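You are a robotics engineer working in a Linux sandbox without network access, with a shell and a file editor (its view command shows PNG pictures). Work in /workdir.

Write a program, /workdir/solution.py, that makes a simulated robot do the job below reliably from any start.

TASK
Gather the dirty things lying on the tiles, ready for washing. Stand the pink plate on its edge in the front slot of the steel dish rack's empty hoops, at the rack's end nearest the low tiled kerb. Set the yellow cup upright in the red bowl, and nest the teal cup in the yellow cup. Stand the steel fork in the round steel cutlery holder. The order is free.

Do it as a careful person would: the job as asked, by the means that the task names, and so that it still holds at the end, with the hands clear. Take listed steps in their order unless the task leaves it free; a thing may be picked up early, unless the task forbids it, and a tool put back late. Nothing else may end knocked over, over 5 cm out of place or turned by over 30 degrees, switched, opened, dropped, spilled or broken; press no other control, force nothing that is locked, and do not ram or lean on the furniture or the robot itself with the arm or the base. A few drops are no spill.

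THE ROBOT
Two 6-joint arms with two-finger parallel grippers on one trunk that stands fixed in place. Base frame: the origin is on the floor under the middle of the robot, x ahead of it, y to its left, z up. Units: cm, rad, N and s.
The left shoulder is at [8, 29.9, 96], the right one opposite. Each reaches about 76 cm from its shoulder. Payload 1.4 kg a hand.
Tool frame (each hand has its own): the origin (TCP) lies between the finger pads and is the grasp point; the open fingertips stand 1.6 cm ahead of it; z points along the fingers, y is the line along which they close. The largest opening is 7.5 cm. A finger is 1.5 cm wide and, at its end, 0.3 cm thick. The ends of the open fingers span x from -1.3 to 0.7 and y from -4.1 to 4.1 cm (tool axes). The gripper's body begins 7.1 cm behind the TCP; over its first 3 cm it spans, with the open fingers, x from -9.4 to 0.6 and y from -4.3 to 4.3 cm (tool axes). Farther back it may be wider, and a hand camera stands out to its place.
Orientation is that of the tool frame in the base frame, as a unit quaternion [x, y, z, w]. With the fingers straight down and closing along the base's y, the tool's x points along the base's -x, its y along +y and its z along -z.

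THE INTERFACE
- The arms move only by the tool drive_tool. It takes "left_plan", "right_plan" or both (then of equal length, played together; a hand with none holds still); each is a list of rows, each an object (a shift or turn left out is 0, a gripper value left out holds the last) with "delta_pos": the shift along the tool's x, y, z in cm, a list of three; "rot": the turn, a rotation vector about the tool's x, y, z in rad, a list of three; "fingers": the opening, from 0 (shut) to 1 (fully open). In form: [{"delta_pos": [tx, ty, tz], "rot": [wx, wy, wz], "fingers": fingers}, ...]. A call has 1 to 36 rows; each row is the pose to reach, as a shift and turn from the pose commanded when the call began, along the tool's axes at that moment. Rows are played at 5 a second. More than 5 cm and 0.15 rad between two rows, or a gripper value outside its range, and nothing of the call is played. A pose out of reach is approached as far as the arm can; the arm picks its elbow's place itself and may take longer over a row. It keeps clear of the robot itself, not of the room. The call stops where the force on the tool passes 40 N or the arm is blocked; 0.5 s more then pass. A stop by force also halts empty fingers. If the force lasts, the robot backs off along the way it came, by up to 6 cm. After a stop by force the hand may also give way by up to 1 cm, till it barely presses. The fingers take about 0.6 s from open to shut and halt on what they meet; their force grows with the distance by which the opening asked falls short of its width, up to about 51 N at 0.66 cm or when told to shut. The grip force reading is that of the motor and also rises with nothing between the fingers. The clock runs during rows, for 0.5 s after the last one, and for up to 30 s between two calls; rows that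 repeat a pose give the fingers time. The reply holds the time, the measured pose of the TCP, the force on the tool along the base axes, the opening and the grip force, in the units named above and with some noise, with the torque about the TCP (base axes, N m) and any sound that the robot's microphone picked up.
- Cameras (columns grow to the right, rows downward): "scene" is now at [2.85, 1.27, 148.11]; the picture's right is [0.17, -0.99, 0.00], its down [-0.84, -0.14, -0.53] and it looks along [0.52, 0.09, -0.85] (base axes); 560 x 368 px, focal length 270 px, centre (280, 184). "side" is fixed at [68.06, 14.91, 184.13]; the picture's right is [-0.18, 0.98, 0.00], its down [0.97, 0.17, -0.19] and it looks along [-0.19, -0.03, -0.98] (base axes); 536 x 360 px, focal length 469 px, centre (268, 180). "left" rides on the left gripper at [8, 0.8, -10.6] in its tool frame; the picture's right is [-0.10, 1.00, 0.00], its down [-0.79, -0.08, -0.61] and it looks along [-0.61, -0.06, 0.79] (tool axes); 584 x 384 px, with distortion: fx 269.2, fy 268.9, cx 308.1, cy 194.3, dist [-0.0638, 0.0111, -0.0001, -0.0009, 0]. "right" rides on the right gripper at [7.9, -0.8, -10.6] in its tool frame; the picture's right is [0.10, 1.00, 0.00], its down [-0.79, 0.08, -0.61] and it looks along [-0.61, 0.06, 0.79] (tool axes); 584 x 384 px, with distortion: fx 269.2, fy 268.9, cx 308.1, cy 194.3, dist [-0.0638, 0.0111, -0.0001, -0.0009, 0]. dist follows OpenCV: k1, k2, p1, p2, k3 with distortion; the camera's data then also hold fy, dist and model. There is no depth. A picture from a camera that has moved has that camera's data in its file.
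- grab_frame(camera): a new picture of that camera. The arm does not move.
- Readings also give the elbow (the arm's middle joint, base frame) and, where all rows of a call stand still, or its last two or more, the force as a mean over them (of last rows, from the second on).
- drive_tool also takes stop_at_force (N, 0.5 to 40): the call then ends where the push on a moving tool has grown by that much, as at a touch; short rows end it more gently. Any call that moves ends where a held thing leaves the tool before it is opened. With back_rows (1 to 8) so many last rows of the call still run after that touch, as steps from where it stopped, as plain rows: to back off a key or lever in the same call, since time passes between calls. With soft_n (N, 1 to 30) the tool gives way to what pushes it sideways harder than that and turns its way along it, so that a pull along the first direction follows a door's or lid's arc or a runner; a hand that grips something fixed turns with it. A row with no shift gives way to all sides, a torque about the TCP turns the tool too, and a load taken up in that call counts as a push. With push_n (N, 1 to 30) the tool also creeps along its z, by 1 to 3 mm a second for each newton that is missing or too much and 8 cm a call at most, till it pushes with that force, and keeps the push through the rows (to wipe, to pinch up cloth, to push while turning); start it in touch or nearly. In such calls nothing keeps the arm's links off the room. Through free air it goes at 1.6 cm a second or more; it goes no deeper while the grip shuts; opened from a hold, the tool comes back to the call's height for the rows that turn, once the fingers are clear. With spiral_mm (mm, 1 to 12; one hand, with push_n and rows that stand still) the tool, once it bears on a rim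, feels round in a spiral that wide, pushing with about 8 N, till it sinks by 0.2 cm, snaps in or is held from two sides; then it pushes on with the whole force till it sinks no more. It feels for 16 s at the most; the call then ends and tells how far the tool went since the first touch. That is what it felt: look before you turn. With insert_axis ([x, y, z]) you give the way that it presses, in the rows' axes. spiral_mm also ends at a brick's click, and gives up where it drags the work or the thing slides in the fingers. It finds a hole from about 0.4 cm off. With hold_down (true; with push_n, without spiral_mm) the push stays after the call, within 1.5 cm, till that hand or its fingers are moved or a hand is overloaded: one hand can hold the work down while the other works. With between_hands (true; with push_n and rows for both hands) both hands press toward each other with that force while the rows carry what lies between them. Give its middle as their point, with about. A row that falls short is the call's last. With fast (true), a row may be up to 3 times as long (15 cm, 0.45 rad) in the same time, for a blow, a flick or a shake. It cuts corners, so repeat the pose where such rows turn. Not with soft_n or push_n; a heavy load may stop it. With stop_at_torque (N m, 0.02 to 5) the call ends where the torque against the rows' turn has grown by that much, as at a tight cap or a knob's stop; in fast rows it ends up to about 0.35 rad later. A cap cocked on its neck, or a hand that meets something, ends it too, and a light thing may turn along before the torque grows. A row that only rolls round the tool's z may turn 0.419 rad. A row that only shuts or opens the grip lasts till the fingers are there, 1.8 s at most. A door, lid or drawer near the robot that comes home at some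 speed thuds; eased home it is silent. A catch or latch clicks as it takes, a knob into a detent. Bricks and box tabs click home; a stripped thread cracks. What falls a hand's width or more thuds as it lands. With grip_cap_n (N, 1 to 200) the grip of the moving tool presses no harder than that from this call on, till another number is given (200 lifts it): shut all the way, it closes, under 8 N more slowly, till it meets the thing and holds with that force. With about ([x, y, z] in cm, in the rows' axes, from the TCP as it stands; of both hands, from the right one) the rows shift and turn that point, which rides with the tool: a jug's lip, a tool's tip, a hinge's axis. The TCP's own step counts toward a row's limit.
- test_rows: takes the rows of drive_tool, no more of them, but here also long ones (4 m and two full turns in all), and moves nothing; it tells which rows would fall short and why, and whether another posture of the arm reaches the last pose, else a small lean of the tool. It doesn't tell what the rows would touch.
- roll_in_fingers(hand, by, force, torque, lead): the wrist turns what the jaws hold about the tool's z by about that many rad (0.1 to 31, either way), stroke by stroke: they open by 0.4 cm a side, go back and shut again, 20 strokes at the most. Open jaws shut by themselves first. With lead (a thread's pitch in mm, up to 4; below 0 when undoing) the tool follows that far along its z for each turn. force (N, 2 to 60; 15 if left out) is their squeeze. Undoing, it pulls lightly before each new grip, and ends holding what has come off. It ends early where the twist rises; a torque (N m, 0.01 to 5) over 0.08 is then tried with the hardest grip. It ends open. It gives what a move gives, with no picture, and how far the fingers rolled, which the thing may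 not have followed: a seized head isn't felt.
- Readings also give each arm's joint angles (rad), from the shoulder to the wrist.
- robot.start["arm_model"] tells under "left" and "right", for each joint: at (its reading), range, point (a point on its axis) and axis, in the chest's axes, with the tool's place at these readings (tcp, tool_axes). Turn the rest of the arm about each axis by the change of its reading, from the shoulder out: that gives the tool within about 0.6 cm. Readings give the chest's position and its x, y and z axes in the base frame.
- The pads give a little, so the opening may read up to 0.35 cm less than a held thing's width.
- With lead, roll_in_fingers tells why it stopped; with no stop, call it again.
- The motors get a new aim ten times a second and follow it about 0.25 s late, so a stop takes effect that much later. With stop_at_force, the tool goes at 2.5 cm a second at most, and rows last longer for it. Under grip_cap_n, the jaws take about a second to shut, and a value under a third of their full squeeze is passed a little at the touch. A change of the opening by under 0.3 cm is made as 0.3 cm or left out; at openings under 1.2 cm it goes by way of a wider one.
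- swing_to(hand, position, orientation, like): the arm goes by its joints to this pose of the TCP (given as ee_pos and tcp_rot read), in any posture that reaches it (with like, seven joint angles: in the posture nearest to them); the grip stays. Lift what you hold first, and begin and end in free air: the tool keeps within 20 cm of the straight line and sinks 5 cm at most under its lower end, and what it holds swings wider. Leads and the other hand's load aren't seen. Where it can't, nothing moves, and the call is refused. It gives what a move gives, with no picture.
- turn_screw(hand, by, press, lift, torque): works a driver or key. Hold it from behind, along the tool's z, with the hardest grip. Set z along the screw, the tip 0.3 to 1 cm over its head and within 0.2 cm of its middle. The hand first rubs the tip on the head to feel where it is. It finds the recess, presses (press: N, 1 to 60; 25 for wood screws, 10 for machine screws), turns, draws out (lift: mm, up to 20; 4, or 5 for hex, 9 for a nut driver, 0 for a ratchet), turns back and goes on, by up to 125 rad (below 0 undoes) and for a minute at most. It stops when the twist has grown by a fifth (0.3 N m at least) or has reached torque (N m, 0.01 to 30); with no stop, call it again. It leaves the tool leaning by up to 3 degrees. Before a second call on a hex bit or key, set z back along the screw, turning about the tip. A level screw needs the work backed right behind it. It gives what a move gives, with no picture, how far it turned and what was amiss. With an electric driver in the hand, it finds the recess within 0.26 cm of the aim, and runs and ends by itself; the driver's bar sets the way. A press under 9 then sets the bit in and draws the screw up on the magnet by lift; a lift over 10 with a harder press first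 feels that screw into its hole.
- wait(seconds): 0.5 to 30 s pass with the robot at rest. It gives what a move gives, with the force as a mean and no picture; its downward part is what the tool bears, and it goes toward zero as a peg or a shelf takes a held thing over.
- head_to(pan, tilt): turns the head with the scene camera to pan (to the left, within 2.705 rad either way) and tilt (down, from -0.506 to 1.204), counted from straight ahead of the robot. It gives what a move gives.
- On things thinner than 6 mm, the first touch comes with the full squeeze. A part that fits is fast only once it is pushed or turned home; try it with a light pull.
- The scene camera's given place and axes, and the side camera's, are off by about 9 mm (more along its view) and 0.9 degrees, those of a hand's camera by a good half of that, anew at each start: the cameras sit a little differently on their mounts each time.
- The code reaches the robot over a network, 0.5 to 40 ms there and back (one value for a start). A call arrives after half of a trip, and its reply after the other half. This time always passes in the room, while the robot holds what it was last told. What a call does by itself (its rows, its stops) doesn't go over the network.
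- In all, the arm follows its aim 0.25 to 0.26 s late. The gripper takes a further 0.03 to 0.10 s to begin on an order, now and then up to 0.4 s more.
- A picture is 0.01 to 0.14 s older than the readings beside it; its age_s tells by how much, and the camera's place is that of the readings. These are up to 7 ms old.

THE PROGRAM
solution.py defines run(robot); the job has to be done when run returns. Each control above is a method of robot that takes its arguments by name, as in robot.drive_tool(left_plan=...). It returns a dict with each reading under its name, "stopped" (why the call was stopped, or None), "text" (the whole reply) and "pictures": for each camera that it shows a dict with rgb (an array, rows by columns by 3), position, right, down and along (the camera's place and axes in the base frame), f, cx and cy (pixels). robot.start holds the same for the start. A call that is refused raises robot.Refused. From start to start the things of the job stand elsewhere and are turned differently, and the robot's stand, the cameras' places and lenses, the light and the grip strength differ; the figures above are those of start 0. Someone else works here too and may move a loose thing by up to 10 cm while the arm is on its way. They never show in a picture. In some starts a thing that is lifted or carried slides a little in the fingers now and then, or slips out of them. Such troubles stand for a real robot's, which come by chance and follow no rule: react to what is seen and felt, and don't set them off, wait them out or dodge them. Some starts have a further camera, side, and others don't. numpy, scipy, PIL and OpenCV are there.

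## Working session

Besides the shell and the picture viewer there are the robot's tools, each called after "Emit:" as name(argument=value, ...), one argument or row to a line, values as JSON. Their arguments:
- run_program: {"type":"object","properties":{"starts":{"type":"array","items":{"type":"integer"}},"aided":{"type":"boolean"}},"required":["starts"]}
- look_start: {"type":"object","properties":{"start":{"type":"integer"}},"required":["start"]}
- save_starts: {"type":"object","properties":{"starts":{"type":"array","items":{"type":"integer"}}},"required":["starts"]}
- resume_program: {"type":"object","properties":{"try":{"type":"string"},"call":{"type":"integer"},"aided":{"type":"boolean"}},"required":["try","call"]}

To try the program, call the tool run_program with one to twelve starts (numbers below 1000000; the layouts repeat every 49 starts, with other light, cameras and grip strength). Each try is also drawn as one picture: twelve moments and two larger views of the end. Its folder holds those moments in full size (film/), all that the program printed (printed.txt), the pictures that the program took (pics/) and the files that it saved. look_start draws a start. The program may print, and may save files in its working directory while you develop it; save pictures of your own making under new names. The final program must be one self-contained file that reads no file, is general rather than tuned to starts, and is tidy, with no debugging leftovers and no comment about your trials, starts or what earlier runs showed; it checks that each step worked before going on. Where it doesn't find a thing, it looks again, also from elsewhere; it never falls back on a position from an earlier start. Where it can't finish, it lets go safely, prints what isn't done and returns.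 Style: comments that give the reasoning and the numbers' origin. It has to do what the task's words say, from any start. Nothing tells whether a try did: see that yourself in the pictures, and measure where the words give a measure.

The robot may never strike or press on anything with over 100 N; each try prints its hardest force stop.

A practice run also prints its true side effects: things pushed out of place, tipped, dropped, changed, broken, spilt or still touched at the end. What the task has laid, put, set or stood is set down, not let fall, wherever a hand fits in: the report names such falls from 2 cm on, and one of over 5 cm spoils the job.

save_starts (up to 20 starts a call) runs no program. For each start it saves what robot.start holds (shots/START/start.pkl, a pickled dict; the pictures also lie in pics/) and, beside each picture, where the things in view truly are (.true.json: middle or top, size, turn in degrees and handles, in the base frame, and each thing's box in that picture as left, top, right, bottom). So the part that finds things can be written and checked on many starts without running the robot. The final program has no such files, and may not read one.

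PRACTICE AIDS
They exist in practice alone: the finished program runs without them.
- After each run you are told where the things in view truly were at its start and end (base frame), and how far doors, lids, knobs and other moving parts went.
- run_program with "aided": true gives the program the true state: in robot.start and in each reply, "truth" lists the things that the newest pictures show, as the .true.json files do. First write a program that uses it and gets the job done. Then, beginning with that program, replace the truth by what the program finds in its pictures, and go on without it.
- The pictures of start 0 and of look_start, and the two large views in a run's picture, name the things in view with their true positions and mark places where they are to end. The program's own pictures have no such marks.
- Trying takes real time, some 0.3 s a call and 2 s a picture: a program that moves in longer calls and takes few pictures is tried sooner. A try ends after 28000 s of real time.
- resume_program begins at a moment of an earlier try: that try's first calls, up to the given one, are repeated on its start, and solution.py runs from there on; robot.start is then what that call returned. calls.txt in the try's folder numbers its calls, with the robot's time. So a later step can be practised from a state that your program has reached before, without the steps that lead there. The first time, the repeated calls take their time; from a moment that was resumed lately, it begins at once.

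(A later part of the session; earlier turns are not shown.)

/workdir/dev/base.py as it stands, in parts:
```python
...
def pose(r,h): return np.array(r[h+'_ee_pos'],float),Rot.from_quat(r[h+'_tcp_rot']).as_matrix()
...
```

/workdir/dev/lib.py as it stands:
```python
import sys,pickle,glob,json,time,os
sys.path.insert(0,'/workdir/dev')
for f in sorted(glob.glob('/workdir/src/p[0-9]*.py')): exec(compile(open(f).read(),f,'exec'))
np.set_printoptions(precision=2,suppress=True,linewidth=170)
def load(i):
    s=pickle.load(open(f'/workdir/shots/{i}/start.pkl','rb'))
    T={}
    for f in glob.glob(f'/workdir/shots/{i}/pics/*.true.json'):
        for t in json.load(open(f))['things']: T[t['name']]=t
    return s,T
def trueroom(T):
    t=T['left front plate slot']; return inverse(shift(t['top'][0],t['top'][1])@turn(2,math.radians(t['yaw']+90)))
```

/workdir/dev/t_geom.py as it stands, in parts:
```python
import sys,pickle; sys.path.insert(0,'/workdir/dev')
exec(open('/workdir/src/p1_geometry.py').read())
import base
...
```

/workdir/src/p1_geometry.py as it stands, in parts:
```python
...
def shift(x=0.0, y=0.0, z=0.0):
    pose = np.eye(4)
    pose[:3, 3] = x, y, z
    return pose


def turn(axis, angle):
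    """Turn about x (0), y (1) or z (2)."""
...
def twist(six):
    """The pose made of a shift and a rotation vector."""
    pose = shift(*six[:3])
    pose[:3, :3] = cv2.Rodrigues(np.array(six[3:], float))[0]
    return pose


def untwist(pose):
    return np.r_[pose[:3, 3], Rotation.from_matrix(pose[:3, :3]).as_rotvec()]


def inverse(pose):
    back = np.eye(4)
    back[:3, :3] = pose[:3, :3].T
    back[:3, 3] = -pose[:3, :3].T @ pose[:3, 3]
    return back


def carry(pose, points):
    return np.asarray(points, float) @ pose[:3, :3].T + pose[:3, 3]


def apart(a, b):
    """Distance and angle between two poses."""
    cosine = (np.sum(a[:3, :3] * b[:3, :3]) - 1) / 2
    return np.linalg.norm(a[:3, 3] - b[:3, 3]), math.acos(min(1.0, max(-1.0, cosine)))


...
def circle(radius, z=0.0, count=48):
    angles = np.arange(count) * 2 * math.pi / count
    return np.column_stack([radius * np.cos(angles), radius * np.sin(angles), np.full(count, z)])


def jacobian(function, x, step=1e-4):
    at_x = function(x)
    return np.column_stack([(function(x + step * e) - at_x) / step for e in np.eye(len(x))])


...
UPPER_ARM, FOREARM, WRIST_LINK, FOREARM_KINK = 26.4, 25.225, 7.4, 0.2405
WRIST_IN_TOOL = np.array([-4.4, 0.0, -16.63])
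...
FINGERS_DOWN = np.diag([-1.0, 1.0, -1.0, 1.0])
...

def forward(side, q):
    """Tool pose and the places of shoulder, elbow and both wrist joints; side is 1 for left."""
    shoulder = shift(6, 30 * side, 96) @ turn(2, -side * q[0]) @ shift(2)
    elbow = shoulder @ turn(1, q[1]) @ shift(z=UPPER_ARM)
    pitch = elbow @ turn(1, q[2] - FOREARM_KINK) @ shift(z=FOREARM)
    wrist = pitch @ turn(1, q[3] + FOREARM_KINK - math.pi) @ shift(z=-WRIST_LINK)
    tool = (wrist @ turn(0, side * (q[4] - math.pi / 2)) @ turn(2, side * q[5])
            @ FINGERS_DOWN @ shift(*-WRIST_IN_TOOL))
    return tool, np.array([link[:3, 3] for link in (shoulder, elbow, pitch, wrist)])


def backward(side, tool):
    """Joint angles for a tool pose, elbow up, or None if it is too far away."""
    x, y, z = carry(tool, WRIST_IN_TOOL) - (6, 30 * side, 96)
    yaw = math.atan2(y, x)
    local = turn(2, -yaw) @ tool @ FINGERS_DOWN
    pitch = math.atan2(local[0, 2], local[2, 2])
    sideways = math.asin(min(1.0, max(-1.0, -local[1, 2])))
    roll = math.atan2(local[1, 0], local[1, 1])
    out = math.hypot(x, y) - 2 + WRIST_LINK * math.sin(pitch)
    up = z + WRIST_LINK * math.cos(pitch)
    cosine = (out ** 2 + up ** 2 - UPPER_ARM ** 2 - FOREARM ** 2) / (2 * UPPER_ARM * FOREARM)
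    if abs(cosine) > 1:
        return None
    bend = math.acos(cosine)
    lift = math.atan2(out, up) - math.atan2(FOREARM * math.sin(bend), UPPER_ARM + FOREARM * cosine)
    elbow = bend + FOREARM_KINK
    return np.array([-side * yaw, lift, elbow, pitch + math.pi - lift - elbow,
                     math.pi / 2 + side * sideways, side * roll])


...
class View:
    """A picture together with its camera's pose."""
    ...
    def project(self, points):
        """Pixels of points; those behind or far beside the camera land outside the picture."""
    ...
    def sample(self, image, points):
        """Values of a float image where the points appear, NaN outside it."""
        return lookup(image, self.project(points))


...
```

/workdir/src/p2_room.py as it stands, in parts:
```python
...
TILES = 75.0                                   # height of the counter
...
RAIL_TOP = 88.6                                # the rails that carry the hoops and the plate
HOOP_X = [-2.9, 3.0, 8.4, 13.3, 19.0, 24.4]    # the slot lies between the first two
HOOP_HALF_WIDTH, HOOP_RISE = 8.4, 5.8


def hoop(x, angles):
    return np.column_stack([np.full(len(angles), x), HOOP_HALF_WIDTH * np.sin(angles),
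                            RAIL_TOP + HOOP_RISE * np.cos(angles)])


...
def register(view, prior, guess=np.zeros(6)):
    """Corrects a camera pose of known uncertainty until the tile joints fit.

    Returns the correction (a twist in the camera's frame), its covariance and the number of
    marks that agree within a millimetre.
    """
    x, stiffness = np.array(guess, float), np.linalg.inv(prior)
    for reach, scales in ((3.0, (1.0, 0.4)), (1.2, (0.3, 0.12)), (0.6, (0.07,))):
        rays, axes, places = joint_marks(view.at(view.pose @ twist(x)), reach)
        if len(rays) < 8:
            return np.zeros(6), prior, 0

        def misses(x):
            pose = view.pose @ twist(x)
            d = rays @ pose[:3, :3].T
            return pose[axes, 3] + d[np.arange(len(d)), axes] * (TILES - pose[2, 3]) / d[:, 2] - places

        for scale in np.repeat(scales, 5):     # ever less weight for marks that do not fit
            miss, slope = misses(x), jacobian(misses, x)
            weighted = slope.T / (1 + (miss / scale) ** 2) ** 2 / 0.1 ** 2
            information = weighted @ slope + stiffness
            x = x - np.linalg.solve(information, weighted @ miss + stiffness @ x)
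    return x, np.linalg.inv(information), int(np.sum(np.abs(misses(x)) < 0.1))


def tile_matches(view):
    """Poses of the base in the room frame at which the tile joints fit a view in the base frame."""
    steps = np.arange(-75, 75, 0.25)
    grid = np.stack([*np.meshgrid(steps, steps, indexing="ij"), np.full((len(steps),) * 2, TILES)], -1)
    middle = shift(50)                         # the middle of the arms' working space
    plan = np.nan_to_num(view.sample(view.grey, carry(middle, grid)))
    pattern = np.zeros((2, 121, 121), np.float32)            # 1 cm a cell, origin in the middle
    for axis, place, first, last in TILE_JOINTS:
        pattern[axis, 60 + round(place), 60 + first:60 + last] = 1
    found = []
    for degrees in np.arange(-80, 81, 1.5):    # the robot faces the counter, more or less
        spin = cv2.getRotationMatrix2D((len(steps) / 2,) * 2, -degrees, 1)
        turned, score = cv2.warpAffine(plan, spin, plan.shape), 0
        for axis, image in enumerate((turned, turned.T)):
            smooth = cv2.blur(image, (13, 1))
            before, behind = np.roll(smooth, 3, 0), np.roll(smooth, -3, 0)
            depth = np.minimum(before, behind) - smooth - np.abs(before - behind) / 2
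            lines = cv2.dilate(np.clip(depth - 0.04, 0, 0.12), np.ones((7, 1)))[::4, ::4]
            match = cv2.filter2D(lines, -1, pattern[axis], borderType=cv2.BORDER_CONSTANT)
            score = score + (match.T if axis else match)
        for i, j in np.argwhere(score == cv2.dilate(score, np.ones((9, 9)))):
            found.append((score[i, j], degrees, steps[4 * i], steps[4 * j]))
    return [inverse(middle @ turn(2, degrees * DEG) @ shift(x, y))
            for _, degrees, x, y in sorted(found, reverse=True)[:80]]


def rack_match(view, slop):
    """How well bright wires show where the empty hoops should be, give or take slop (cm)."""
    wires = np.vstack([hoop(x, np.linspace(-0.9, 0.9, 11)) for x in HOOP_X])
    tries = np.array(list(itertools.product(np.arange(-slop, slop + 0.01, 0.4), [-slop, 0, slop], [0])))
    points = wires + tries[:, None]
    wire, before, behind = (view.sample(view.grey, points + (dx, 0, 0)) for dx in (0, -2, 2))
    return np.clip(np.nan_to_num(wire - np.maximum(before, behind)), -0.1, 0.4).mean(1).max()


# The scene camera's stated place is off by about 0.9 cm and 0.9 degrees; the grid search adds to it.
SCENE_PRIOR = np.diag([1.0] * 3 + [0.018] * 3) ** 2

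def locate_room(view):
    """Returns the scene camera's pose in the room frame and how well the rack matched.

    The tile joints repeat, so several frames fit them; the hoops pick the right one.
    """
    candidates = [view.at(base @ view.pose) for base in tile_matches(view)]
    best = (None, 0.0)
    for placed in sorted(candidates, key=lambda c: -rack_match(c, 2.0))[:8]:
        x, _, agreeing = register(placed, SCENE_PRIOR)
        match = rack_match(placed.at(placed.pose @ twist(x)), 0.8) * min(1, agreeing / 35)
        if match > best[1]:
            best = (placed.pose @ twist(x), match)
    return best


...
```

View /workdir/m0.png

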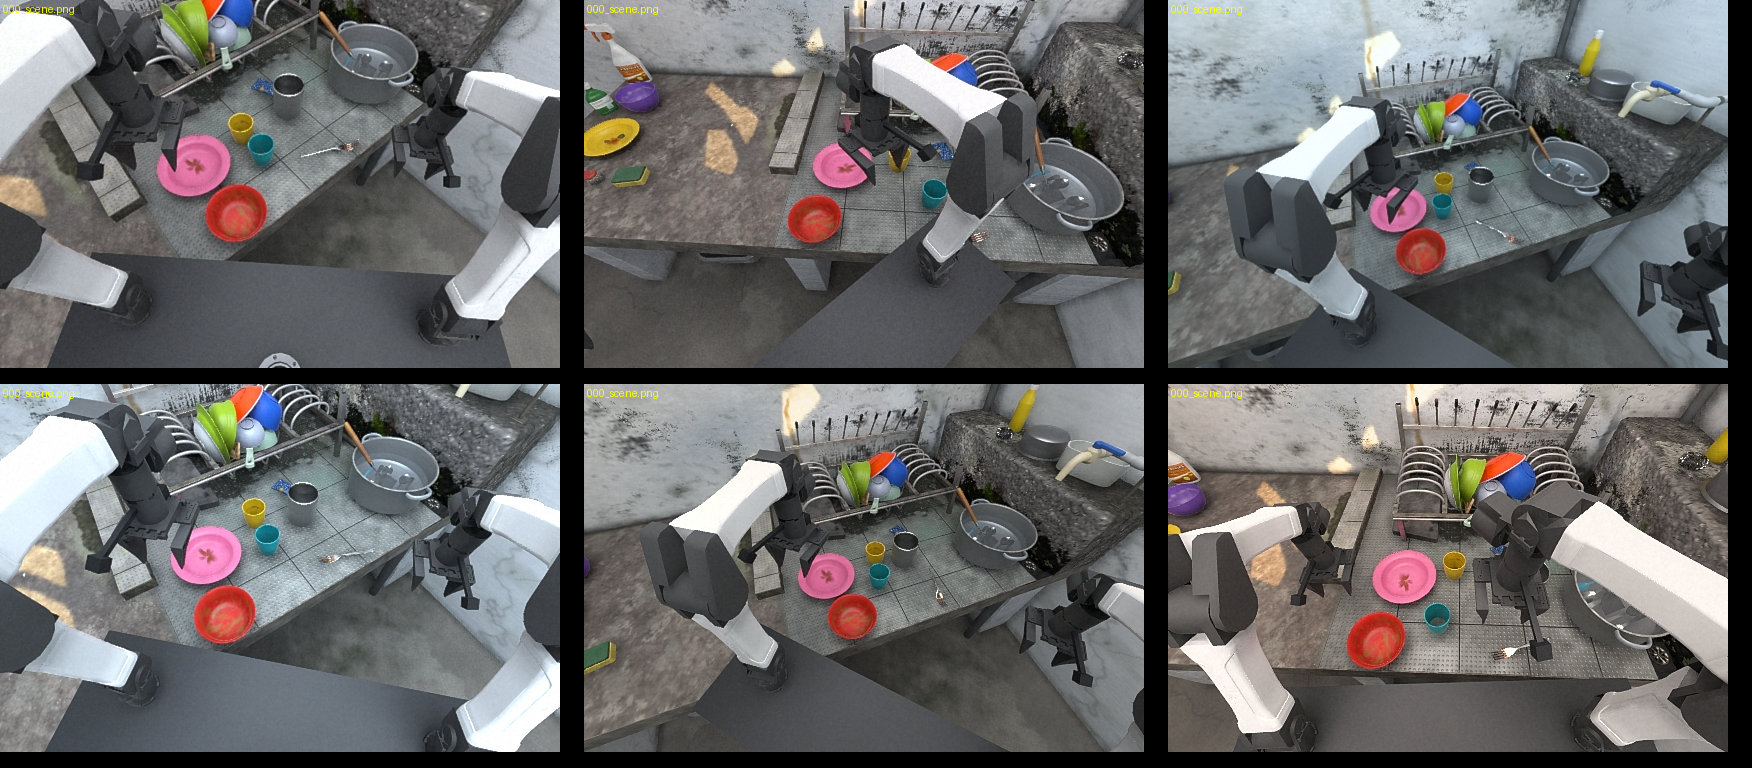

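```bash
cd /workdir/dev; cat >> lib.py <<'EOF'
_C=None
def regview(i,cam='scene'):
    global _C
    if _C is None: _C=pickle.load(open('/workdir/dev/cams.pkl','rb'))
    s,T=load(i); c=_C[(i,cam)]; G=shift(*c.t); G[:3,:3]=c.R
    return View(s['pictures'][cam]).at(G)
EOF
cat > t2.py <<'EOF'
from lib import *
V=[regview(i,c) for i in range(40) for c in ('scene','side')]
xs=np.arange(-8,32,.25); 
def sc(x,yc,zt):
    P=hoop(0,np.linspace(-.9,.9,11))[None]+np.array([[x_,yc,zt] for x_ in x])[:,None]
    out=[]
    for v in V:
        w,b,a=(v.sample(v.grey,P+(d,0,0)) for d in (0,-2,2))
        out.append(np.clip(np.nan_to_num(w-np.maximum(a,b)),-.1,.4).mean(1))
    return np.mean(out,0)
for zt in (-1,0,1):
  for yc in (-51,-52,-53,-54,-55,-56):
    s=sc(xs,yc,zt); k=[j for j in range(1,len(xs)-1) if s[j]>s[j-1] and s[j]>=s[j+1] and s[j]>0.05]
    print(zt,yc,[(xs[j].item(),round(float(s[j]),2)) for j in k])
# bar
for z in (87.5,88.3,89):
  for x in np.arange(-12,-8,.5):
    P=np.array([[x,y,z] for y in np.arange(-60,8,2.)]); out=[]
    for v in V:
        w,b,a=(v.sample(v.grey,P+(d,0,0)) for d in (0,-2,2))
        out.append(np.clip(np.nan_to_num(w-np.maximum(a,b)),-.1,.4).mean())
    print(round(np.mean(out),2),end=' ')
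  print()
EOF
python3 t2.py
```

```text
-1 -51 [(-0.75, 0.13), (5.75, 0.12), (11.0, 0.13), (16.75, 0.12), (22.75, 0.09), (27.75, 0.09)]
-1 -52 [(-0.25, 0.13), (6.25, 0.13), (11.25, 0.13), (12.0, 0.12), (17.5, 0.13), (23.5, 0.13), (28.5, 0.12)]
-1 -53 [(0.0, 0.13), (6.5, 0.14), (11.75, 0.14), (17.5, 0.14), (23.5, 0.14), (28.5, 0.12)]
-1 -54 [(0.0, 0.11), (6.25, 0.1), (11.0, 0.08), (11.5, 0.08), (17.25, 0.07), (23.25, 0.07), (28.25, 0.05)]
-1 -55 [(-1.0, 0.07), (0.0, 0.07), (5.5, 0.05)]
-1 -56 [(-1.0, 0.06)]
0 -51 [(-1.25, 0.2), (4.75, 0.2), (10.0, 0.19), (15.25, 0.16), (21.25, 0.13), (26.25, 0.12)]
0 -52 [(-1.25, 0.22), (4.75, 0.21), (10.0, 0.2), (15.5, 0.18), (21.5, 0.16), (26.75, 0.15)]
0 -53 [(-1.25, 0.22), (5.0, 0.18), (9.75, 0.14), (15.5, 0.1), (21.5, 0.09), (26.5, 0.06)]
0 -54 [(-1.25, 0.14), (4.5, 0.09), (5.0, 0.1), (10.0, 0.08)]
0 -55 [(-1.25, 0.1), (5.0, 0.06), (10.0, 0.05)]
0 -56 [(-1.0, 0.07)]
1 -51 [(-2.0, 0.2), (4.0, 0.2), (8.75, 0.18), (14.25, 0.17), (20.0, 0.16), (24.75, 0.14)]
1 -52 [(-2.0, 0.2), (4.0, 0.16), (8.75, 0.13), (14.0, 0.11), (20.0, 0.1), (24.75, 0.07)]
1 -53 [(-2.0, 0.13), (4.25, 0.11), (9.25, 0.09), (14.75, 0.06), (20.75, 0.05)]
1 -54 [(-2.5, 0.05), (-1.5, 0.1), (4.5, 0.08), (9.25, 0.06)]
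1 -55 [(-1.75, 0.08), (4.5, 0.07), (9.5, 0.05)]
1 -56 [(-1.5, 0.07), (4.5, 0.05)]
-0.07 -0.06 -0.06 0.04 0.13 0.11 0.04 0.0 
-0.05 -0.05 0.08 0.18 -0.03 0.06 0.01 -0.04 
-0.0 0.1 0.1 -0.0 0.01 0.02 -0.0 0.06 
```

```bash
cd /workdir/src; python3 - <<'EOF'
s=open('p2_room.py').read()
s=s.replace('''HOOP_HALF_WIDTH, HOOP_RISE = 8.4, 5.8
''','''HOOP_HALF_WIDTH, HOOP_RISE = 8.4, 5.8
FAR_HOOPS = (2.1, -52.0, 0.0)                  # the same hoops again, at the rack's other end
''')
s=s.replace('''    tries = np.array(list(itertools''','''    wires = np.vstack([wires, wires + FAR_HOOPS])
    tries = np.array(list(itertools''')
a=s.index("# The scene camera's stated"); b=s.index('def locate_room')
s=s[:a]+'''def scene_prior(pose):
    """Uncertainty of the scene camera's pose: its mount (0.9 cm, 0.9 degrees) and the stand."""
    def with_stand(x):
        return untwist(inverse(pose) @ shift(x[0], x[1]) @ turn(2, x[2]) @ pose)

    slope = jacobian(with_stand, np.zeros(3)) * (3.0, 3.0, 3 * DEG)
    return slope @ slope.T + np.diag([0.9] * 3 + [0.9 * DEG] * 3) ** 2


'''+s[b:]
s=s.replace("register(placed, SCENE_PRIOR)","register(placed, scene_prior(placed.pose))")
open('p2_room.py','w').write(s)
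EOF
cd ../dev; cat > t_room.py <<'EOF'
from lib import *
for i in range(40):
    s,T=load(i); v=View(s['pictures']['scene']); G=regview(i).pose
    cands=[v.at(b@v.pose) for b in tile_matches(v)]
    rank=[k for k,c in enumerate(cands) if apart(c.pose,G)[0]<7 and apart(c.pose,G)[1]<.07]
    out=[]
    for c in sorted(cands,key=lambda c:-rack_match(c,2.))[:8]:
        x,_,n=register(c,scene_prior(c.pose)); P=c.pose@twist(x); d=apart(P,G)
        out.append((rack_match(c.at(P),.8)*min(1,n/35),d[0],d[1]*57,n))
    good=[o for o in out if o[1]<4]; bad=[o for o in out if o[1]>=4]
    print(i,rank[:3],np.array(max(good)) if good else None,np.array(max(bad)) if bad else None)
EOF
python3 t_room.py
```

```text
0 [0, 1, 7] [ 0.17  0.07  0.04 69.  ] [ 0.05 19.95  0.07 48.  ]
1 [0, 1, 2] [ 0.31  0.1   0.07 72.  ] [ 0.07 12.2   0.24 40.  ]
2 [1, 3, 6] [ 0.26  0.15  0.09 47.  ] [ 0.03  5.71  0.65 26.  ]
3 [1, 2, 5] [ 0.33  0.05  0.04 76.  ] [ 0.18  6.86  0.08 35.  ]
4 [0, 1, 3] [ 0.17  0.06  0.04 59.  ] [ 0.08 10.98  0.15 31.  ]
5 [2, 3, 5] [ 0.18  0.    0.   60.  ] [ 0.03 20.05  0.05 43.  ]
6 [0, 1, 2] [ 0.29  0.83  0.59 54.  ] [ 0.1  11.01  0.96 32.  ]
7 [0, 1, 4] [ 0.22  0.03  0.02 64.  ] [ 0.06 14.96  0.22 33.  ]
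8 [0, 3, 4] [ 0.32  0.04  0.03 65.  ] [ 0.04 19.89  0.09 44.  ]
9 [0, 2, 4] [ 0.32  0.05  0.03 66.  ] [ 0.03 20.58  0.44 43.  ]
10 [0, 2, 3] [ 0.16  0.03  0.01 71.  ] [ 0.06  7.68  0.11 36.  ]
11 [0, 1, 2] [ 0.31  0.06  0.04 81.  ] [ 0.17 14.48  0.6  44.  ]
12 [0, 1, 7] [ 0.25  0.01  0.01 65.  ] [ 0.01 20.32  0.31 41.  ]
13 [0, 1, 3] [ 0.27  0.04  0.02 63.  ] [ 0.06 19.81  0.13 37.  ]
14 [0, 2, 4] [ 0.32  0.06  0.04 73.  ] [ 0.11  7.23  0.16 46.  ]
15 [0, 1, 6] [ 0.32  0.08  0.05 76.  ] [ 0.17 12.72  0.22 44.  ]
16 [2, 3, 6] [ 0.32  0.1   0.07 69.  ] [ 0.2   6.97  0.24 39.  ]
17 [0, 5, 8] [ 0.02  0.05  0.03 61.  ] [ 0.02 19.49  0.38 39.  ]
18 [0, 1, 4] [ 0.3   0.08  0.05 66.  ] [ 0.07  8.11  0.27 35.  ]
19 [0, 1, 2] [ 0.33  0.11  0.07 68.  ] [-0.01 20.11  0.14 37.  ]
20 [0, 1, 4] [ 0.27  0.02  0.02 54.  ] [ 0.16 11.26  0.04 33.  ]
21 [0, 1, 4] [ 0.32  0.04  0.02 80.  ] [ 0.18 10.91  0.15 40.  ]
22 [1, 2, 5] [ 0.32  0.01  0.01 77.  ] [ 0.18 15.3   0.06 40.  ]
23 [0, 1, 3] [ 0.33  0.03  0.02 69.  ] [ 0.22  5.15  0.07 36.  ]
24 [0, 1, 2] [ 0.3   0.1   0.07 66.  ] [ 0.15 14.57  0.65 46.  ]
25 [0, 2, 5] [ 0.32  0.23  0.14 73.  ] [ 0.16 12.03  0.48 41.  ]
26 [0, 1, 4] [ 0.33  0.24  0.15 60.  ] None
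27 [0, 1, 2] [ 0.29  0.03  0.02 50.  ] [ 0.12  5.99  0.35 22.  ]
28 [0, 1, 4] [ 0.33  0.09  0.06 70.  ] [ 0.2   6.23  0.22 41.  ]
29 [0, 1, 2] [ 0.3   0.11  0.06 81.  ] [ 0.11  7.56  0.2  45.  ]
30 [1, 2, 5] [ 0.32  0.06  0.04 67.  ] [ 0.13  7.05  0.09 39.  ]
31 [0, 1, 5] [ 0.18  0.15  0.09 48.  ] [ 0.  12.   0.4 25. ]
32 [0, 2, 4] [ 0.32  0.06  0.05 66.  ] [ 0.07 12.15  0.36 38.  ]
33 [0, 1, 4] [ 0.32  0.03  0.02 66.  ] [ 0.12  4.05  0.16 36.  ]
34 [5, 6, 7] [ 0.14  0.23  0.14 47.  ] [ 0.   19.69  0.23 41.  ]
35 [0, 1, 4] [ 0.32  0.09  0.06 66.  ] [ 0.17 14.82  0.43 39.  ]
36 [0, 1, 3] [ 0.24  0.07  0.04 59.  ] [ 0.12 11.27  0.06 34.  ]
37 [0, 2, 6] [ 0.31  0.17  0.1  67.  ] [ 0.06 19.65  0.22 44.  ]
38 [0, 1, 4] [ 0.33  0.14  0.09 60.  ] [ 0.17 15.04  0.23 38.  ]
39 [0, 1, 2] [ 0.3   0.14  0.09 58.  ] [ 0.15  8.95  0.41 30.  ]
```

```bash
cd /workdir/src; python3 - <<'EOF'
s=open('p2_room.py').read()
s=s.replace('''    Returns the correction (a twist in the camera's frame), its covariance and the number of
    marks that agree within a millimetre.''','''    Returns the correction (a twist in the camera's frame), its covariance and how many marks
    agree within a millimetre, counted for the direction of joints that has fewer.''')
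s=s.replace("return x, np.linalg.inv(information), int(np.sum(np.abs(misses(x)) < 0.1))","return x, np.linalg.inv(information), np.bincount(axes[np.abs(misses(x)) < 0.1], minlength=2).min()")
s=s.replace("reverse=True)[:80]]","reverse=True)[:30]]").replace("min(1, agreeing / 35)","min(1, agreeing / 18)")
open('p2_room.py','w').write(s)
EOF
cat > p4_space.py <<'EOF'


# --------------------------------------------------------------------------------------------
# Free space. The robot and its load are clouds of spheres (x, y, z, radius); the room is made
# of boxes and upright cylinders.
# --------------------------------------------------------------------------------------------
FIXED_BOXES = np.array([                       # x from, to; y from, to; z from, to
    (-200, 200, -200, 200, 0, TILES),          # the counter's level
    (37, 200, -200, 200, 0, 250),              # back wall
    (-200, 200, -200, -72, 0, 106),            # ledge beside the drain
    (-200, 200, -200, -80, 0, 135),            # what stands on the ledge
    (-50, -39, -90, -64, 108, 123),            # tap with its lever
    (-31, 37, 24, 33, 0, 80),                  # kerb
    (-11.5, 30, -62, 9.5, 0, RAIL_TOP + 0.3),  # rack up to its rails
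    (-12, 0, -7, 13, 0, 78),                   # slab under the rack's foot
    (2.4, 30, -9, 9, 0, 95),                   # hoops behind the slot
    (-3.6, -2.2, -6, 6, 0, 94.8),              # the first hoop, its top
    (-3.6, -2.2, -9, 9, 0, 92.5),              # and its flanks
    (-6, 30, -62, -9.5, 0, 104),               # dishes in the rack
    (28, 37, -64, 11, 0, 125),                 # the rack's tall back
    (-16, -6, -21, -15, 90, 98),               # a pan's handle sticking out of the rack
    (-30, -12, -64, -55, 0, 98),               # handle of the wok turner
    (-55, -17, -70, -56, 84, 89)], float)      # the pot's handles
FIXED_CYLINDERS = [(-36, -63, 14.8, 88)]       # x, y, radius, top: the wash pot
OWN_BOXES = np.array([(-10, 17, -44, 44, 0, 90), (-12, 3, -7, 7, 0, 160)], float)   # shelf and mast

FINGER_SPHERES = np.array([                    # y counted outward from the pad
    (-0.15, 0.15, 1.15, 0.5), (-0.7, 0.3, -0.3, 1.0), (-0.6, 0.7, -2.5, 1.1), (-3.0, 0.3, -2.5, 1.0),
    (-0.8, 1.3, -5.0, 1.5), (-3.5, 0.8, -5.0, 1.5), (-6.0, 0.3, -5.0, 1.0),
    (-1.0, 1.8, -7.5, 1.6), (-4.4, 1.5, -7.5, 1.8), (-7.8, 1.0, -7.5, 1.6)])
HAND_SPHERES = np.array(
    [(x, y, -8.8, 1.9) for x in (-7.7, -4.4, -1.1) for y in (-2.7, 0, 2.7)]        # the jaws' slide
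    + [(-4.4, 0, -12.5, 3.6), (-4.4, 0, -16.6, 4.0)]                               # the motors
    + [(3.2, 0, -11.0, 2.0), (8.5, 0, -11.4, 2.9)])                                # the camera
# Arm spheres as (link, share of its length, radius); the links are upper arm, forearm, wrist.
ARM_SPHERES = np.array([(0, 0.4, 5), (0, 0.7, 5.5), (1, 0, 7), (1, 0.3, 5.5), (1, 0.55, 4.8),
                        (1, 0.8, 4.5), (2, 0, 4.3), (2, 0.5, 4.0)])
NO_SPHERES = np.zeros((0, 4))


def hand_spheres(gap):
    finger = FINGER_SPHERES + (0, gap / 2, 0, 0)
    return np.vstack([finger, finger * (1, -1, 1, 1), HAND_SPHERES])


def carry_spheres(pose, spheres):
    return np.column_stack([carry(pose, spheres[:, :3]), spheres[:, 3]])


def box_gaps(spheres, boxes):
    beyond = np.maximum(boxes[:, 0::2] - spheres[:, None, :3], spheres[:, None, :3] - boxes[:, 1::2])
    outside = np.linalg.norm(np.maximum(beyond, 0), axis=2) + np.minimum(beyond.max(2), 0)
    return outside - spheres[:, 3:]


def cylinder_gaps(spheres, cylinders):
    cylinders = np.asarray(cylinders, float)
    aside = np.linalg.norm(spheres[:, None, :2] - cylinders[:, :2], axis=2) - cylinders[:, 2]
    above = spheres[:, 2:3] - cylinders[:, 3]
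    outside = np.hypot(np.maximum(aside, 0), np.maximum(above, 0))
    return outside + np.minimum(np.maximum(aside, above), 0) - spheres[:, 3:]


def sphere_gaps(spheres, others):
    return np.linalg.norm(spheres[:, None, :3] - others[:, :3], axis=2) - spheres[:, 3:] - others[:, 3]
EOF
cat > ../dev/t2.py <<'EOF'
from lib import *
ims=[]
for i,cam in ((17,'scene'),(6,'scene'),(34,'scene'),(6,'side'),(1,'side'),(21,'side')):
    s,T=load(i); v=View(s['pictures'][cam]); im=cv2.resize(v.rgb,None,fx=2,fy=2,interpolation=cv2.INTER_CUBIC); im=((im/255.)**.6*255).astype(np.uint8)
    for h,sd in (('left',1),('right',-1)):
        q=np.delete(s[h+'_joint angles'],2); Tt,J=forward(sd,q)
        l=ARM_SPHERES[:,0].astype(int); A=np.column_stack([J[l]+(J[l+1]-J[l])*ARM_SPHERES[:,1:2],ARM_SPHERES[:,2]])
        S=np.vstack([carry_spheres(Tt,hand_spheres(7.5)),A]); m=np.zeros(im.shape[:2],np.uint8)
        for x in S:
            d=(x[:3]-v.pose[:3,3])@v.pose[:3,2]; uv=v.project(x[:3])*2+.5
            cv2.circle(m,tuple(int(k) for k in uv),int(2*v.focal[0]*x[3]/d),255,-1)
        cs,_=cv2.findContours(m,cv2.RETR_LIST,cv2.CHAIN_APPROX_NONE); cv2.drawContours(im,cs,-1,(0,255,0),1)
    ims.append(cv2.resize(im,(900,600)))
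cv2.imwrite('/workdir/m0.png',np.vstack([np.hstack(ims[k:k+2]) for k in (0,2,4)])[...,::-1])
EOF
cd ../dev; python3 t2.py; sed -i 's/min(1,n\/35)/min(1,n\/18)/' t_room.py; python3 t_room.py | awk '{printf "%s | ", $0; if (NR%1==0) print ""}' | cut -c1-90
```

```text
0 [0, 1, 7] [ 0.17  0.07  0.04 34.  ] [ 0.05 19.92  0.08 23.  ] | 
1 [0, 1, 2] [ 0.31  0.1   0.07 32.  ] [ 0.04 12.2   0.24  9.  ] | 
2 [1, 3, 6] [ 0.26  0.13  0.08 23.  ] [ 0.03 20.2   0.23 16.  ] | 
3 [1, 2, 5] [ 0.32  0.06  0.04 30.  ] [ 0.01 27.57  0.43 18.  ] | 
4 [0, 1, 3] [ 0.17  0.06  0.04 25.  ] [ 0.02 20.01  0.12 19.  ] | 
5 [2, 3, 5] [ 0.18  0.    0.   27.  ] [ 0.04 19.94  0.05 17.  ] | 
6 [0, 1, 2] [ 0.29  0.75  0.54 24.  ] [ 0.07 15.61  0.44 10.  ] | 
7 [0, 1, 4] [ 0.22  0.03  0.02 29.  ] [ 0.02 14.96  0.22  6.  ] | 
8 [0, 3, 4] [ 0.32  0.04  0.03 28.  ] [ 0.04 19.89  0.09 18.  ] | 
9 [0, 2, 4] [ 0.32  0.05  0.03 33.  ] [ 0.04 20.47  0.36 21.  ] | 
10 [0, 2, 3] [ 0.16  0.03  0.01 32.  ] [ 0.03 19.84  0.14 22.  ] | 
11 [0, 1, 2] [ 0.31  0.05  0.03 36.  ] [ 0.01 20.14  0.12 21.  ] | 
12 [0, 1, 7] [ 0.25  0.02  0.01 30.  ] [-0.   98.47 89.48 14.  ] | 
13 [0, 1, 3] [ 0.27  0.03  0.02 31.  ] [ 0.01 28.65  0.44 23.  ] | 
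14 [0, 2, 4] [ 0.32  0.07  0.04 29.  ] [ 0.04 19.9   0.08 19.  ] | 
15 [0, 1, 6] [ 0.32  0.07  0.05 32.  ] [ 0.07 15.31  0.08  8.  ] | 
16 [2, 3, 6] [ 0.32  0.06  0.04 28.  ] [ 0.01 20.09  0.11 15.  ] | 
17 [0, 5, 8] [ 0.02  0.05  0.03 30.  ] [-0.   86.14 89.54 23.  ] | 
18 [0, 1, 4] [ 0.3   0.08  0.05 29.  ] [ 0.05 19.99  0.03 19.  ] | 
19 [0, 1, 2] [ 0.33  0.11  0.07 30.  ] [ 0.06 19.27  0.54 20.  ] | 
20 [0, 1, 4] [ 0.27  0.03  0.02 18.  ] [ 0.02 11.26  0.04  2.  ] | 
21 [0, 1, 4] [ 0.32  0.03  0.02 31.  ] [ 0.04 20.21  0.19 23.  ] | 
22 [1, 2, 5] [ 0.32  0.01  0.01 34.  ] [ 0.03 20.26  0.2  20.  ] | 
23 [0, 1, 3] [ 0.33  0.03  0.02 34.  ] [ 0.05 19.55  0.34 23.  ] | 
24 [0, 1, 2] [ 0.3   0.1   0.07 25.  ] [ 0.08 19.42  0.46 19.  ] | 
25 [0, 2, 5] [ 0.32  0.23  0.14 28.  ] [ 0.02 10.87  0.56  3.  ] | 
26 [0, 1, 4] [ 0.33  0.23  0.14 26.  ] [ 0.06 19.78  0.35 20.  ] | 
27 [0, 1, 2] [ 0.29  0.03  0.02 23.  ] [ 0.   13.56  0.38  3.  ] | 
28 [0, 1, 4] [ 0.33  0.09  0.06 32.  ] [ 0.06 19.87  0.11 20.  ] | 
29 [0, 1, 2] [ 0.3   0.11  0.06 33.  ] [ 0.05 20.05  0.07 22.  ] | 
30 [1, 2, 5] [ 0.32  0.06  0.04 28.  ] [ 0.01 19.66  0.25 16.  ] | 
31 [0, 1, 5] [ 0.18  0.15  0.09 22.  ] [ 0.02 19.76  0.16 17.  ] | 
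32 [0, 2, 4] [ 0.32  0.05  0.04 26.  ] [ 0.01 19.74  0.24 10.  ] | 
33 [0, 1, 4] [ 0.32  0.03  0.02 32.  ] [ 0.08 19.7   0.26 20.  ] | 
34 [5, 6, 7] [ 0.14  0.23  0.14 22.  ] [-0.01 55.86 89.54 16.  ] | 
35 [0, 1, 4] [ 0.32  0.09  0.06 29.  ] [ 0.11 14.68  0.53 13.  ] | 
36 [0, 1, 3] [ 0.24  0.07  0.04 26.  ] [ 0.07 11.27  0.06 10.  ] | 
37 [0, 2, 6] [ 0.31  0.17  0.1  28.  ] [ 0.06 19.65  0.22 18.  ] | 
38 [0, 1, 4] [ 0.33  0.14  0.09 22.  ] [ 0.04 19.97  0.12 14.  ] | 
39 [0, 1, 2] [ 0.3   0.17  0.11 27.  ] [ 0.05 19.32  0.5  21.  ] | 
```

View /workdir/m0.png

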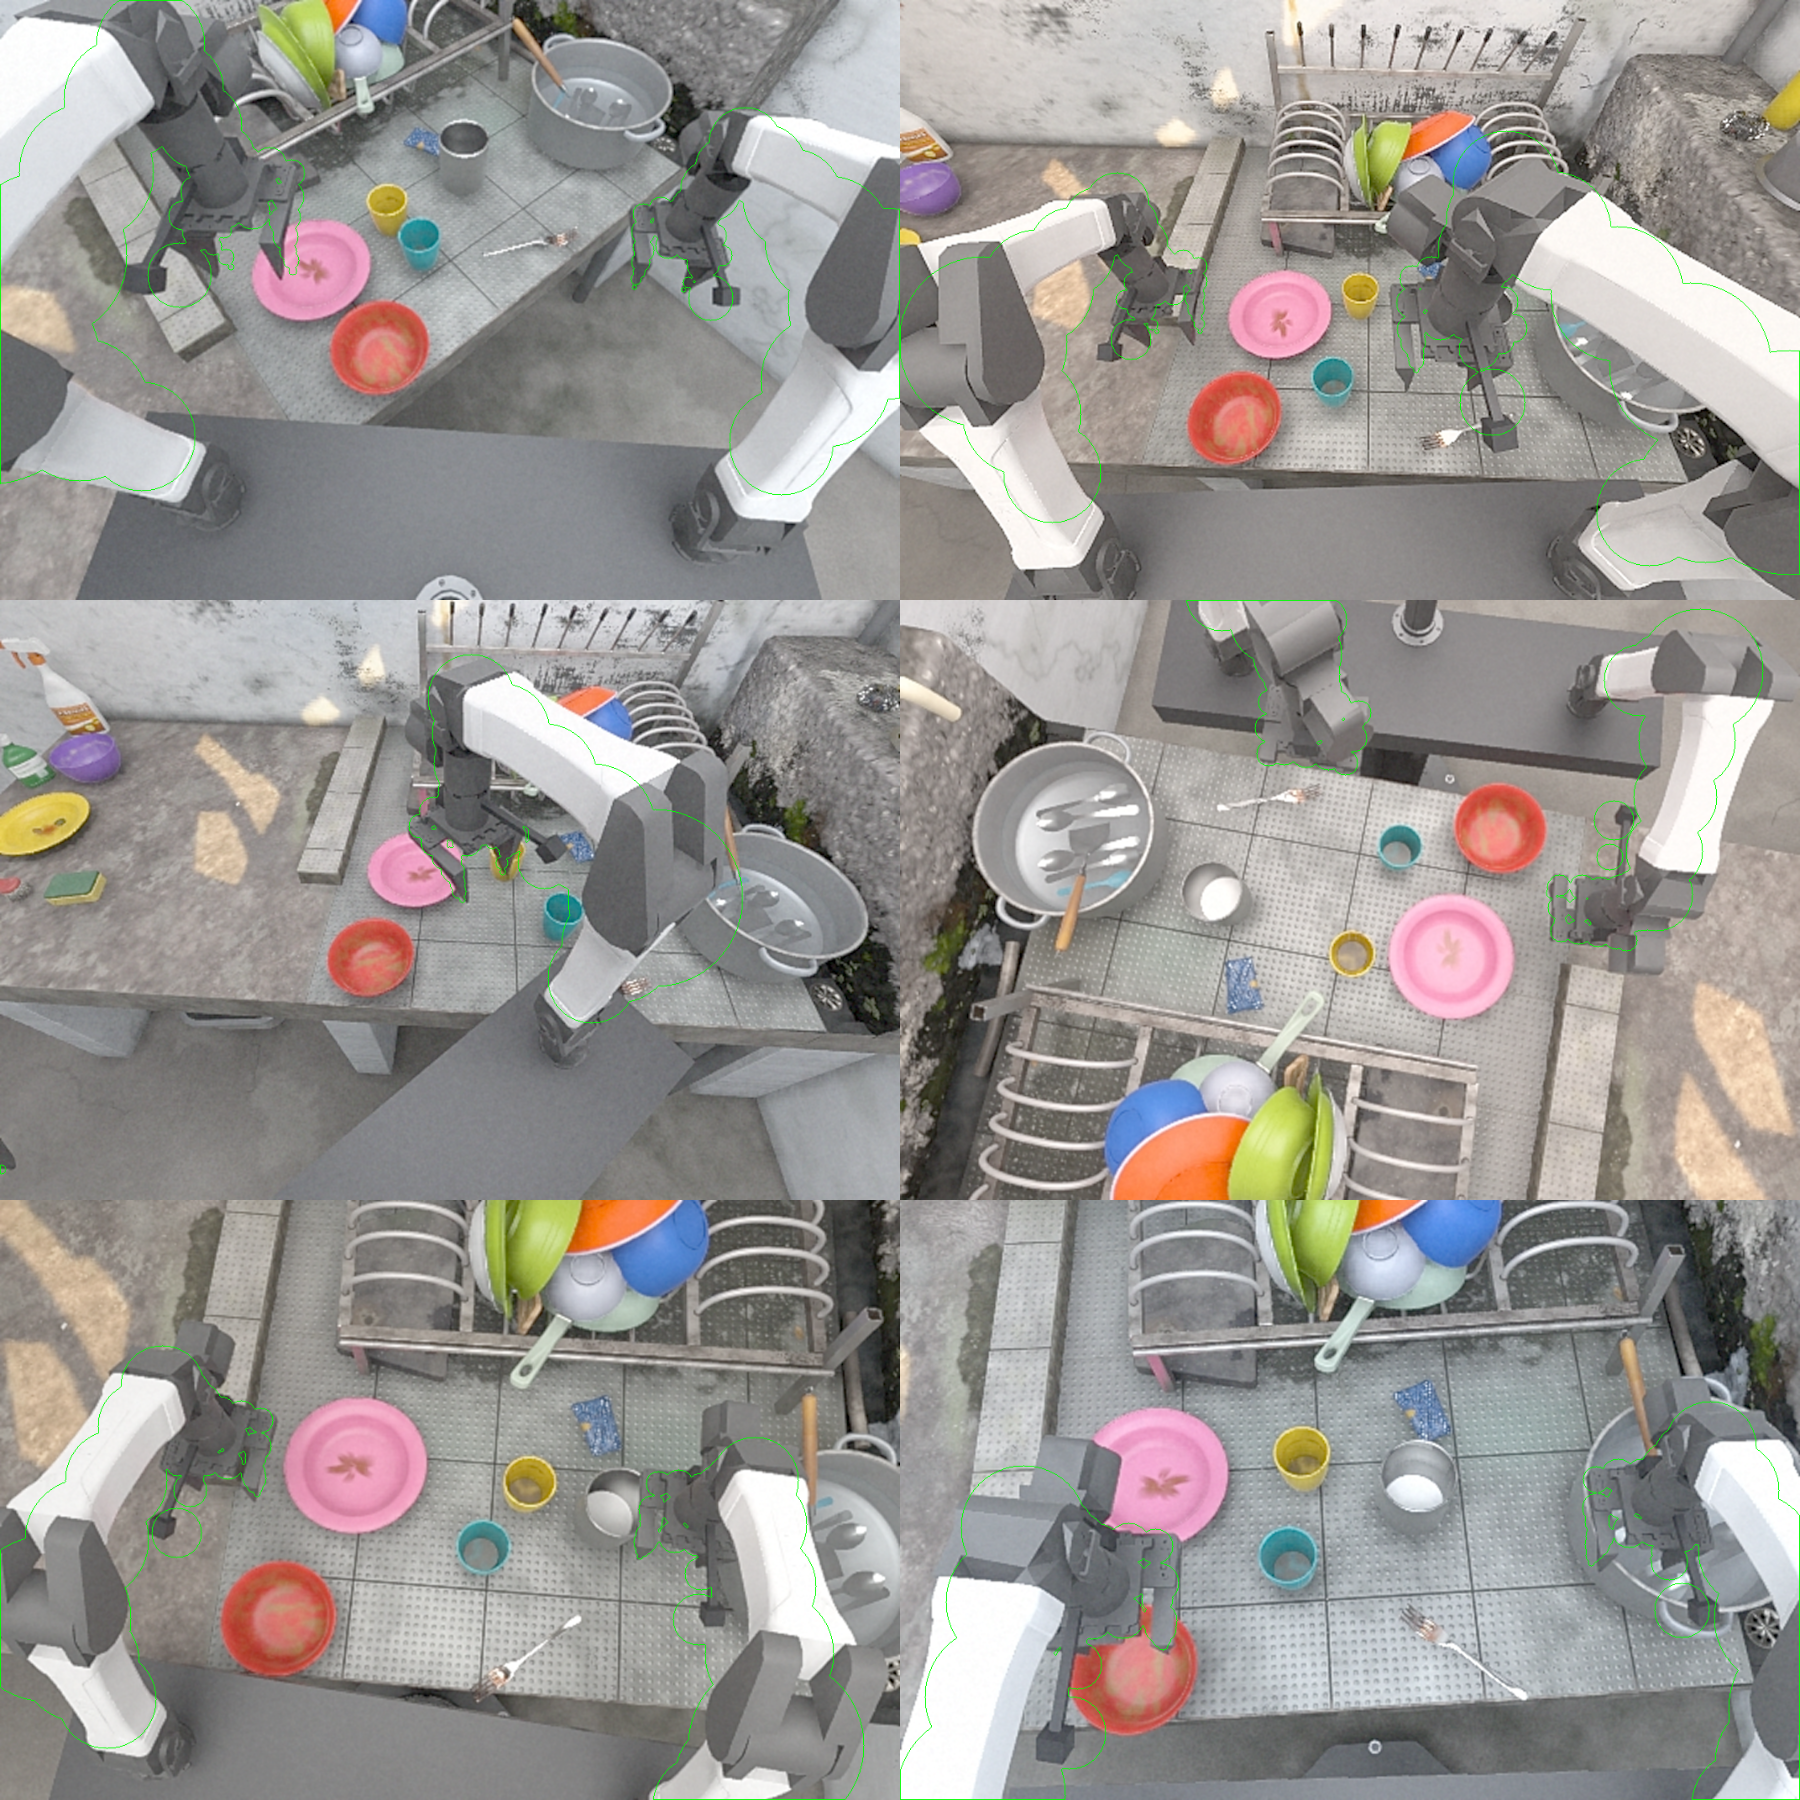

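```bash
cd /workdir/src; python3 - <<'EOF'
s=open('p1_geometry.py').read()
a=s.index('def forward'); b=s.index('def backward')
s=s[:a]+'''def links(side, q):
    """Poses of upper arm, forearm, wrist link and tool in the base frame; side is 1 for left."""
    upper = shift(6, 30 * side, 96) @ turn(2, -side * q[0]) @ shift(2) @ turn(1, q[1])
    fore = upper @ shift(z=UPPER_ARM) @ turn(1, q[2])
    wrist = (fore @ turn(1, -FOREARM_KINK) @ shift(z=FOREARM)
             @ turn(1, q[3] + FOREARM_KINK - math.pi) @ shift(z=-WRIST_LINK))
    tool = (wrist @ turn(0, side * (q[4] - math.pi / 2)) @ turn(2, side * q[5])
            @ FINGERS_DOWN @ shift(*-WRIST_IN_TOOL))
    return upper, fore, wrist, tool


def forward(side, q):
    return links(side, q)[3]


'''+s[b:]
open('p1_geometry.py','w').write(s)
s=open('p4_space.py').read()
a=s.index('# Arm spheres as'); b=s.index('NO_SPHERES')
s=s[:a]+'''LINK_SPHERES = (
    np.array([(0, 0, 11, 4.5), (0, 0, 18, 5.0), (0, 0, 26, 6.5)]),                 # upper arm
    np.array([(-5, 0, 2, 6.0), (-6, 0, 9, 4.5), (-6, 0, 15, 4.2), (-6, 0, 20, 4.2), (-6, 0, 24.5, 4.5)]),
    np.array([(0, 0, 3.5, 4.0), (6, 0, 0, 4.0), (4.5, 0, 4.5, 3.5)]))              # wrist link
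'''+s[b:]
s=s.replace("+ [(3.2, 0, -11.0, 2.0), (8.5, 0, -11.4, 2.9)])                                # the camera","+ [(2.0, 0, -12.0, 1.8), (5.2, 0, -12.0, 1.8), (8.7, 0, -11.7, 2.8)])          # the camera")
open('p4_space.py','w').write(s)
EOF
cd ../dev; cat > t2.py <<'EOF'
from lib import *
import collections
D=collections.defaultdict(list)
for i in range(40):
    s,T=load(i); W=trueroom(T)
    for cam in ('scene','side'):
        v=regview(i,cam); hsv=cv2.cvtColor(v.rgb.astype(np.float32)/255,cv2.COLOR_RGB2HSV)
        for n,r,z in (('pink plate',9.5,78.3),('red bowl',7,80.6),('yellow cup',3,81.5),('teal cup',3,81.5)):
            if n not in T: continue
            c=carry(W,T[n]['centre']); P=circle(r,z)+[c[0],c[1],0]; uv=np.round(v.project(P)).astype(int)
            ok=(uv[:,0]>=0)&(uv[:,0]<hsv.shape[1])&(uv[:,1]>=0)&(uv[:,1]<hsv.shape[0]); x=hsv[uv[ok,1],uv[ok,0]]; x=x[x[:,1]>.25]
            if len(x)>30: x[:,0]=(x[:,0]+60)%360-60; D[n].append(np.r_[np.percentile(x,[10,50,90],axis=0).T.ravel()])
        P=np.array([[x,y,75] for x in range(-55,-20,2) for y in range(-45,20,2)]); x=v.sample(v.rgb.astype(np.float32),P); x=np.nanmedian(x,0); D['tile'].append(np.r_[x/x[1],x[1]])
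for n,x in D.items(): print(n); print(np.percentile(x,[0,50,100],axis=0))
EOF
python3 t2.py
python3 - <<'EOF'
import pickle
L=pickle.load(open('/workdir/runs/005_start7/log.pkl','rb'))
c,x,r=L[1]; print({k:v for k,v in x['pictures'][c].items() if k!='rgb'})
EOF
```

```text
pink plate
[[-40.27 -37.69 -35.21   0.27   0.31   0.33   0.7    0.79   0.8 ]
 [-25.69 -24.87 -23.79   0.42   0.45   0.47   0.94   0.97   0.99]
 [-19.05 -18.5  -17.66   0.49   0.5    0.52   1.     1.     1.  ]]
red bowl
[[ 1.31  3.12  4.65  0.59  0.77  0.82  0.51  0.58  0.61]
 [ 3.08  4.2   6.32  0.73  0.83  0.85  0.64  0.71  0.78]
 [ 4.02  5.44 11.28  0.84  0.86  0.89  0.82  0.94  0.99]]
yellow cup
[[34.29 38.81 40.    0.34  0.65  0.85  0.19  0.36  0.44]
 [43.33 45.1  46.99  0.64  0.89  0.96  0.48  0.58  0.73]
 [48.77 49.67 60.    0.78  0.93  1.    0.67  0.79  1.  ]]
teal cup
[[170.3  176.4  178.78   0.28   0.48   0.58   0.2    0.26   0.32]
 [182.86 183.91 185.27   0.45   0.73   0.83   0.3    0.38   0.54]
 [187.9  189.46 191.39   0.7    0.86   0.95   0.47   0.55   0.79]]
tile
[[  1.     1.     0.94  90.96]
 [  1.08   1.     1.   126.37]
 [  1.22   1.     1.1  168.83]]
{'position': array([ 24.44,  25.85, 102.83]), 'right': array([7.031e-01, 7.111e-01, 7.000e-04]), 'down': array([ 0.5604, -0.5548,  0.6149]), 'along': array([ 0.4376, -0.432 , -0.7886]), 'f': 269.2, 'cx': 308.1, 'cy': 194.3, 'fy': 268.9, 'dist': array([-0.0638,  0.0111, -0.0001, -0.0009,  0.    ]), 'model': 'radial', 'age_s': 0.024}
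```

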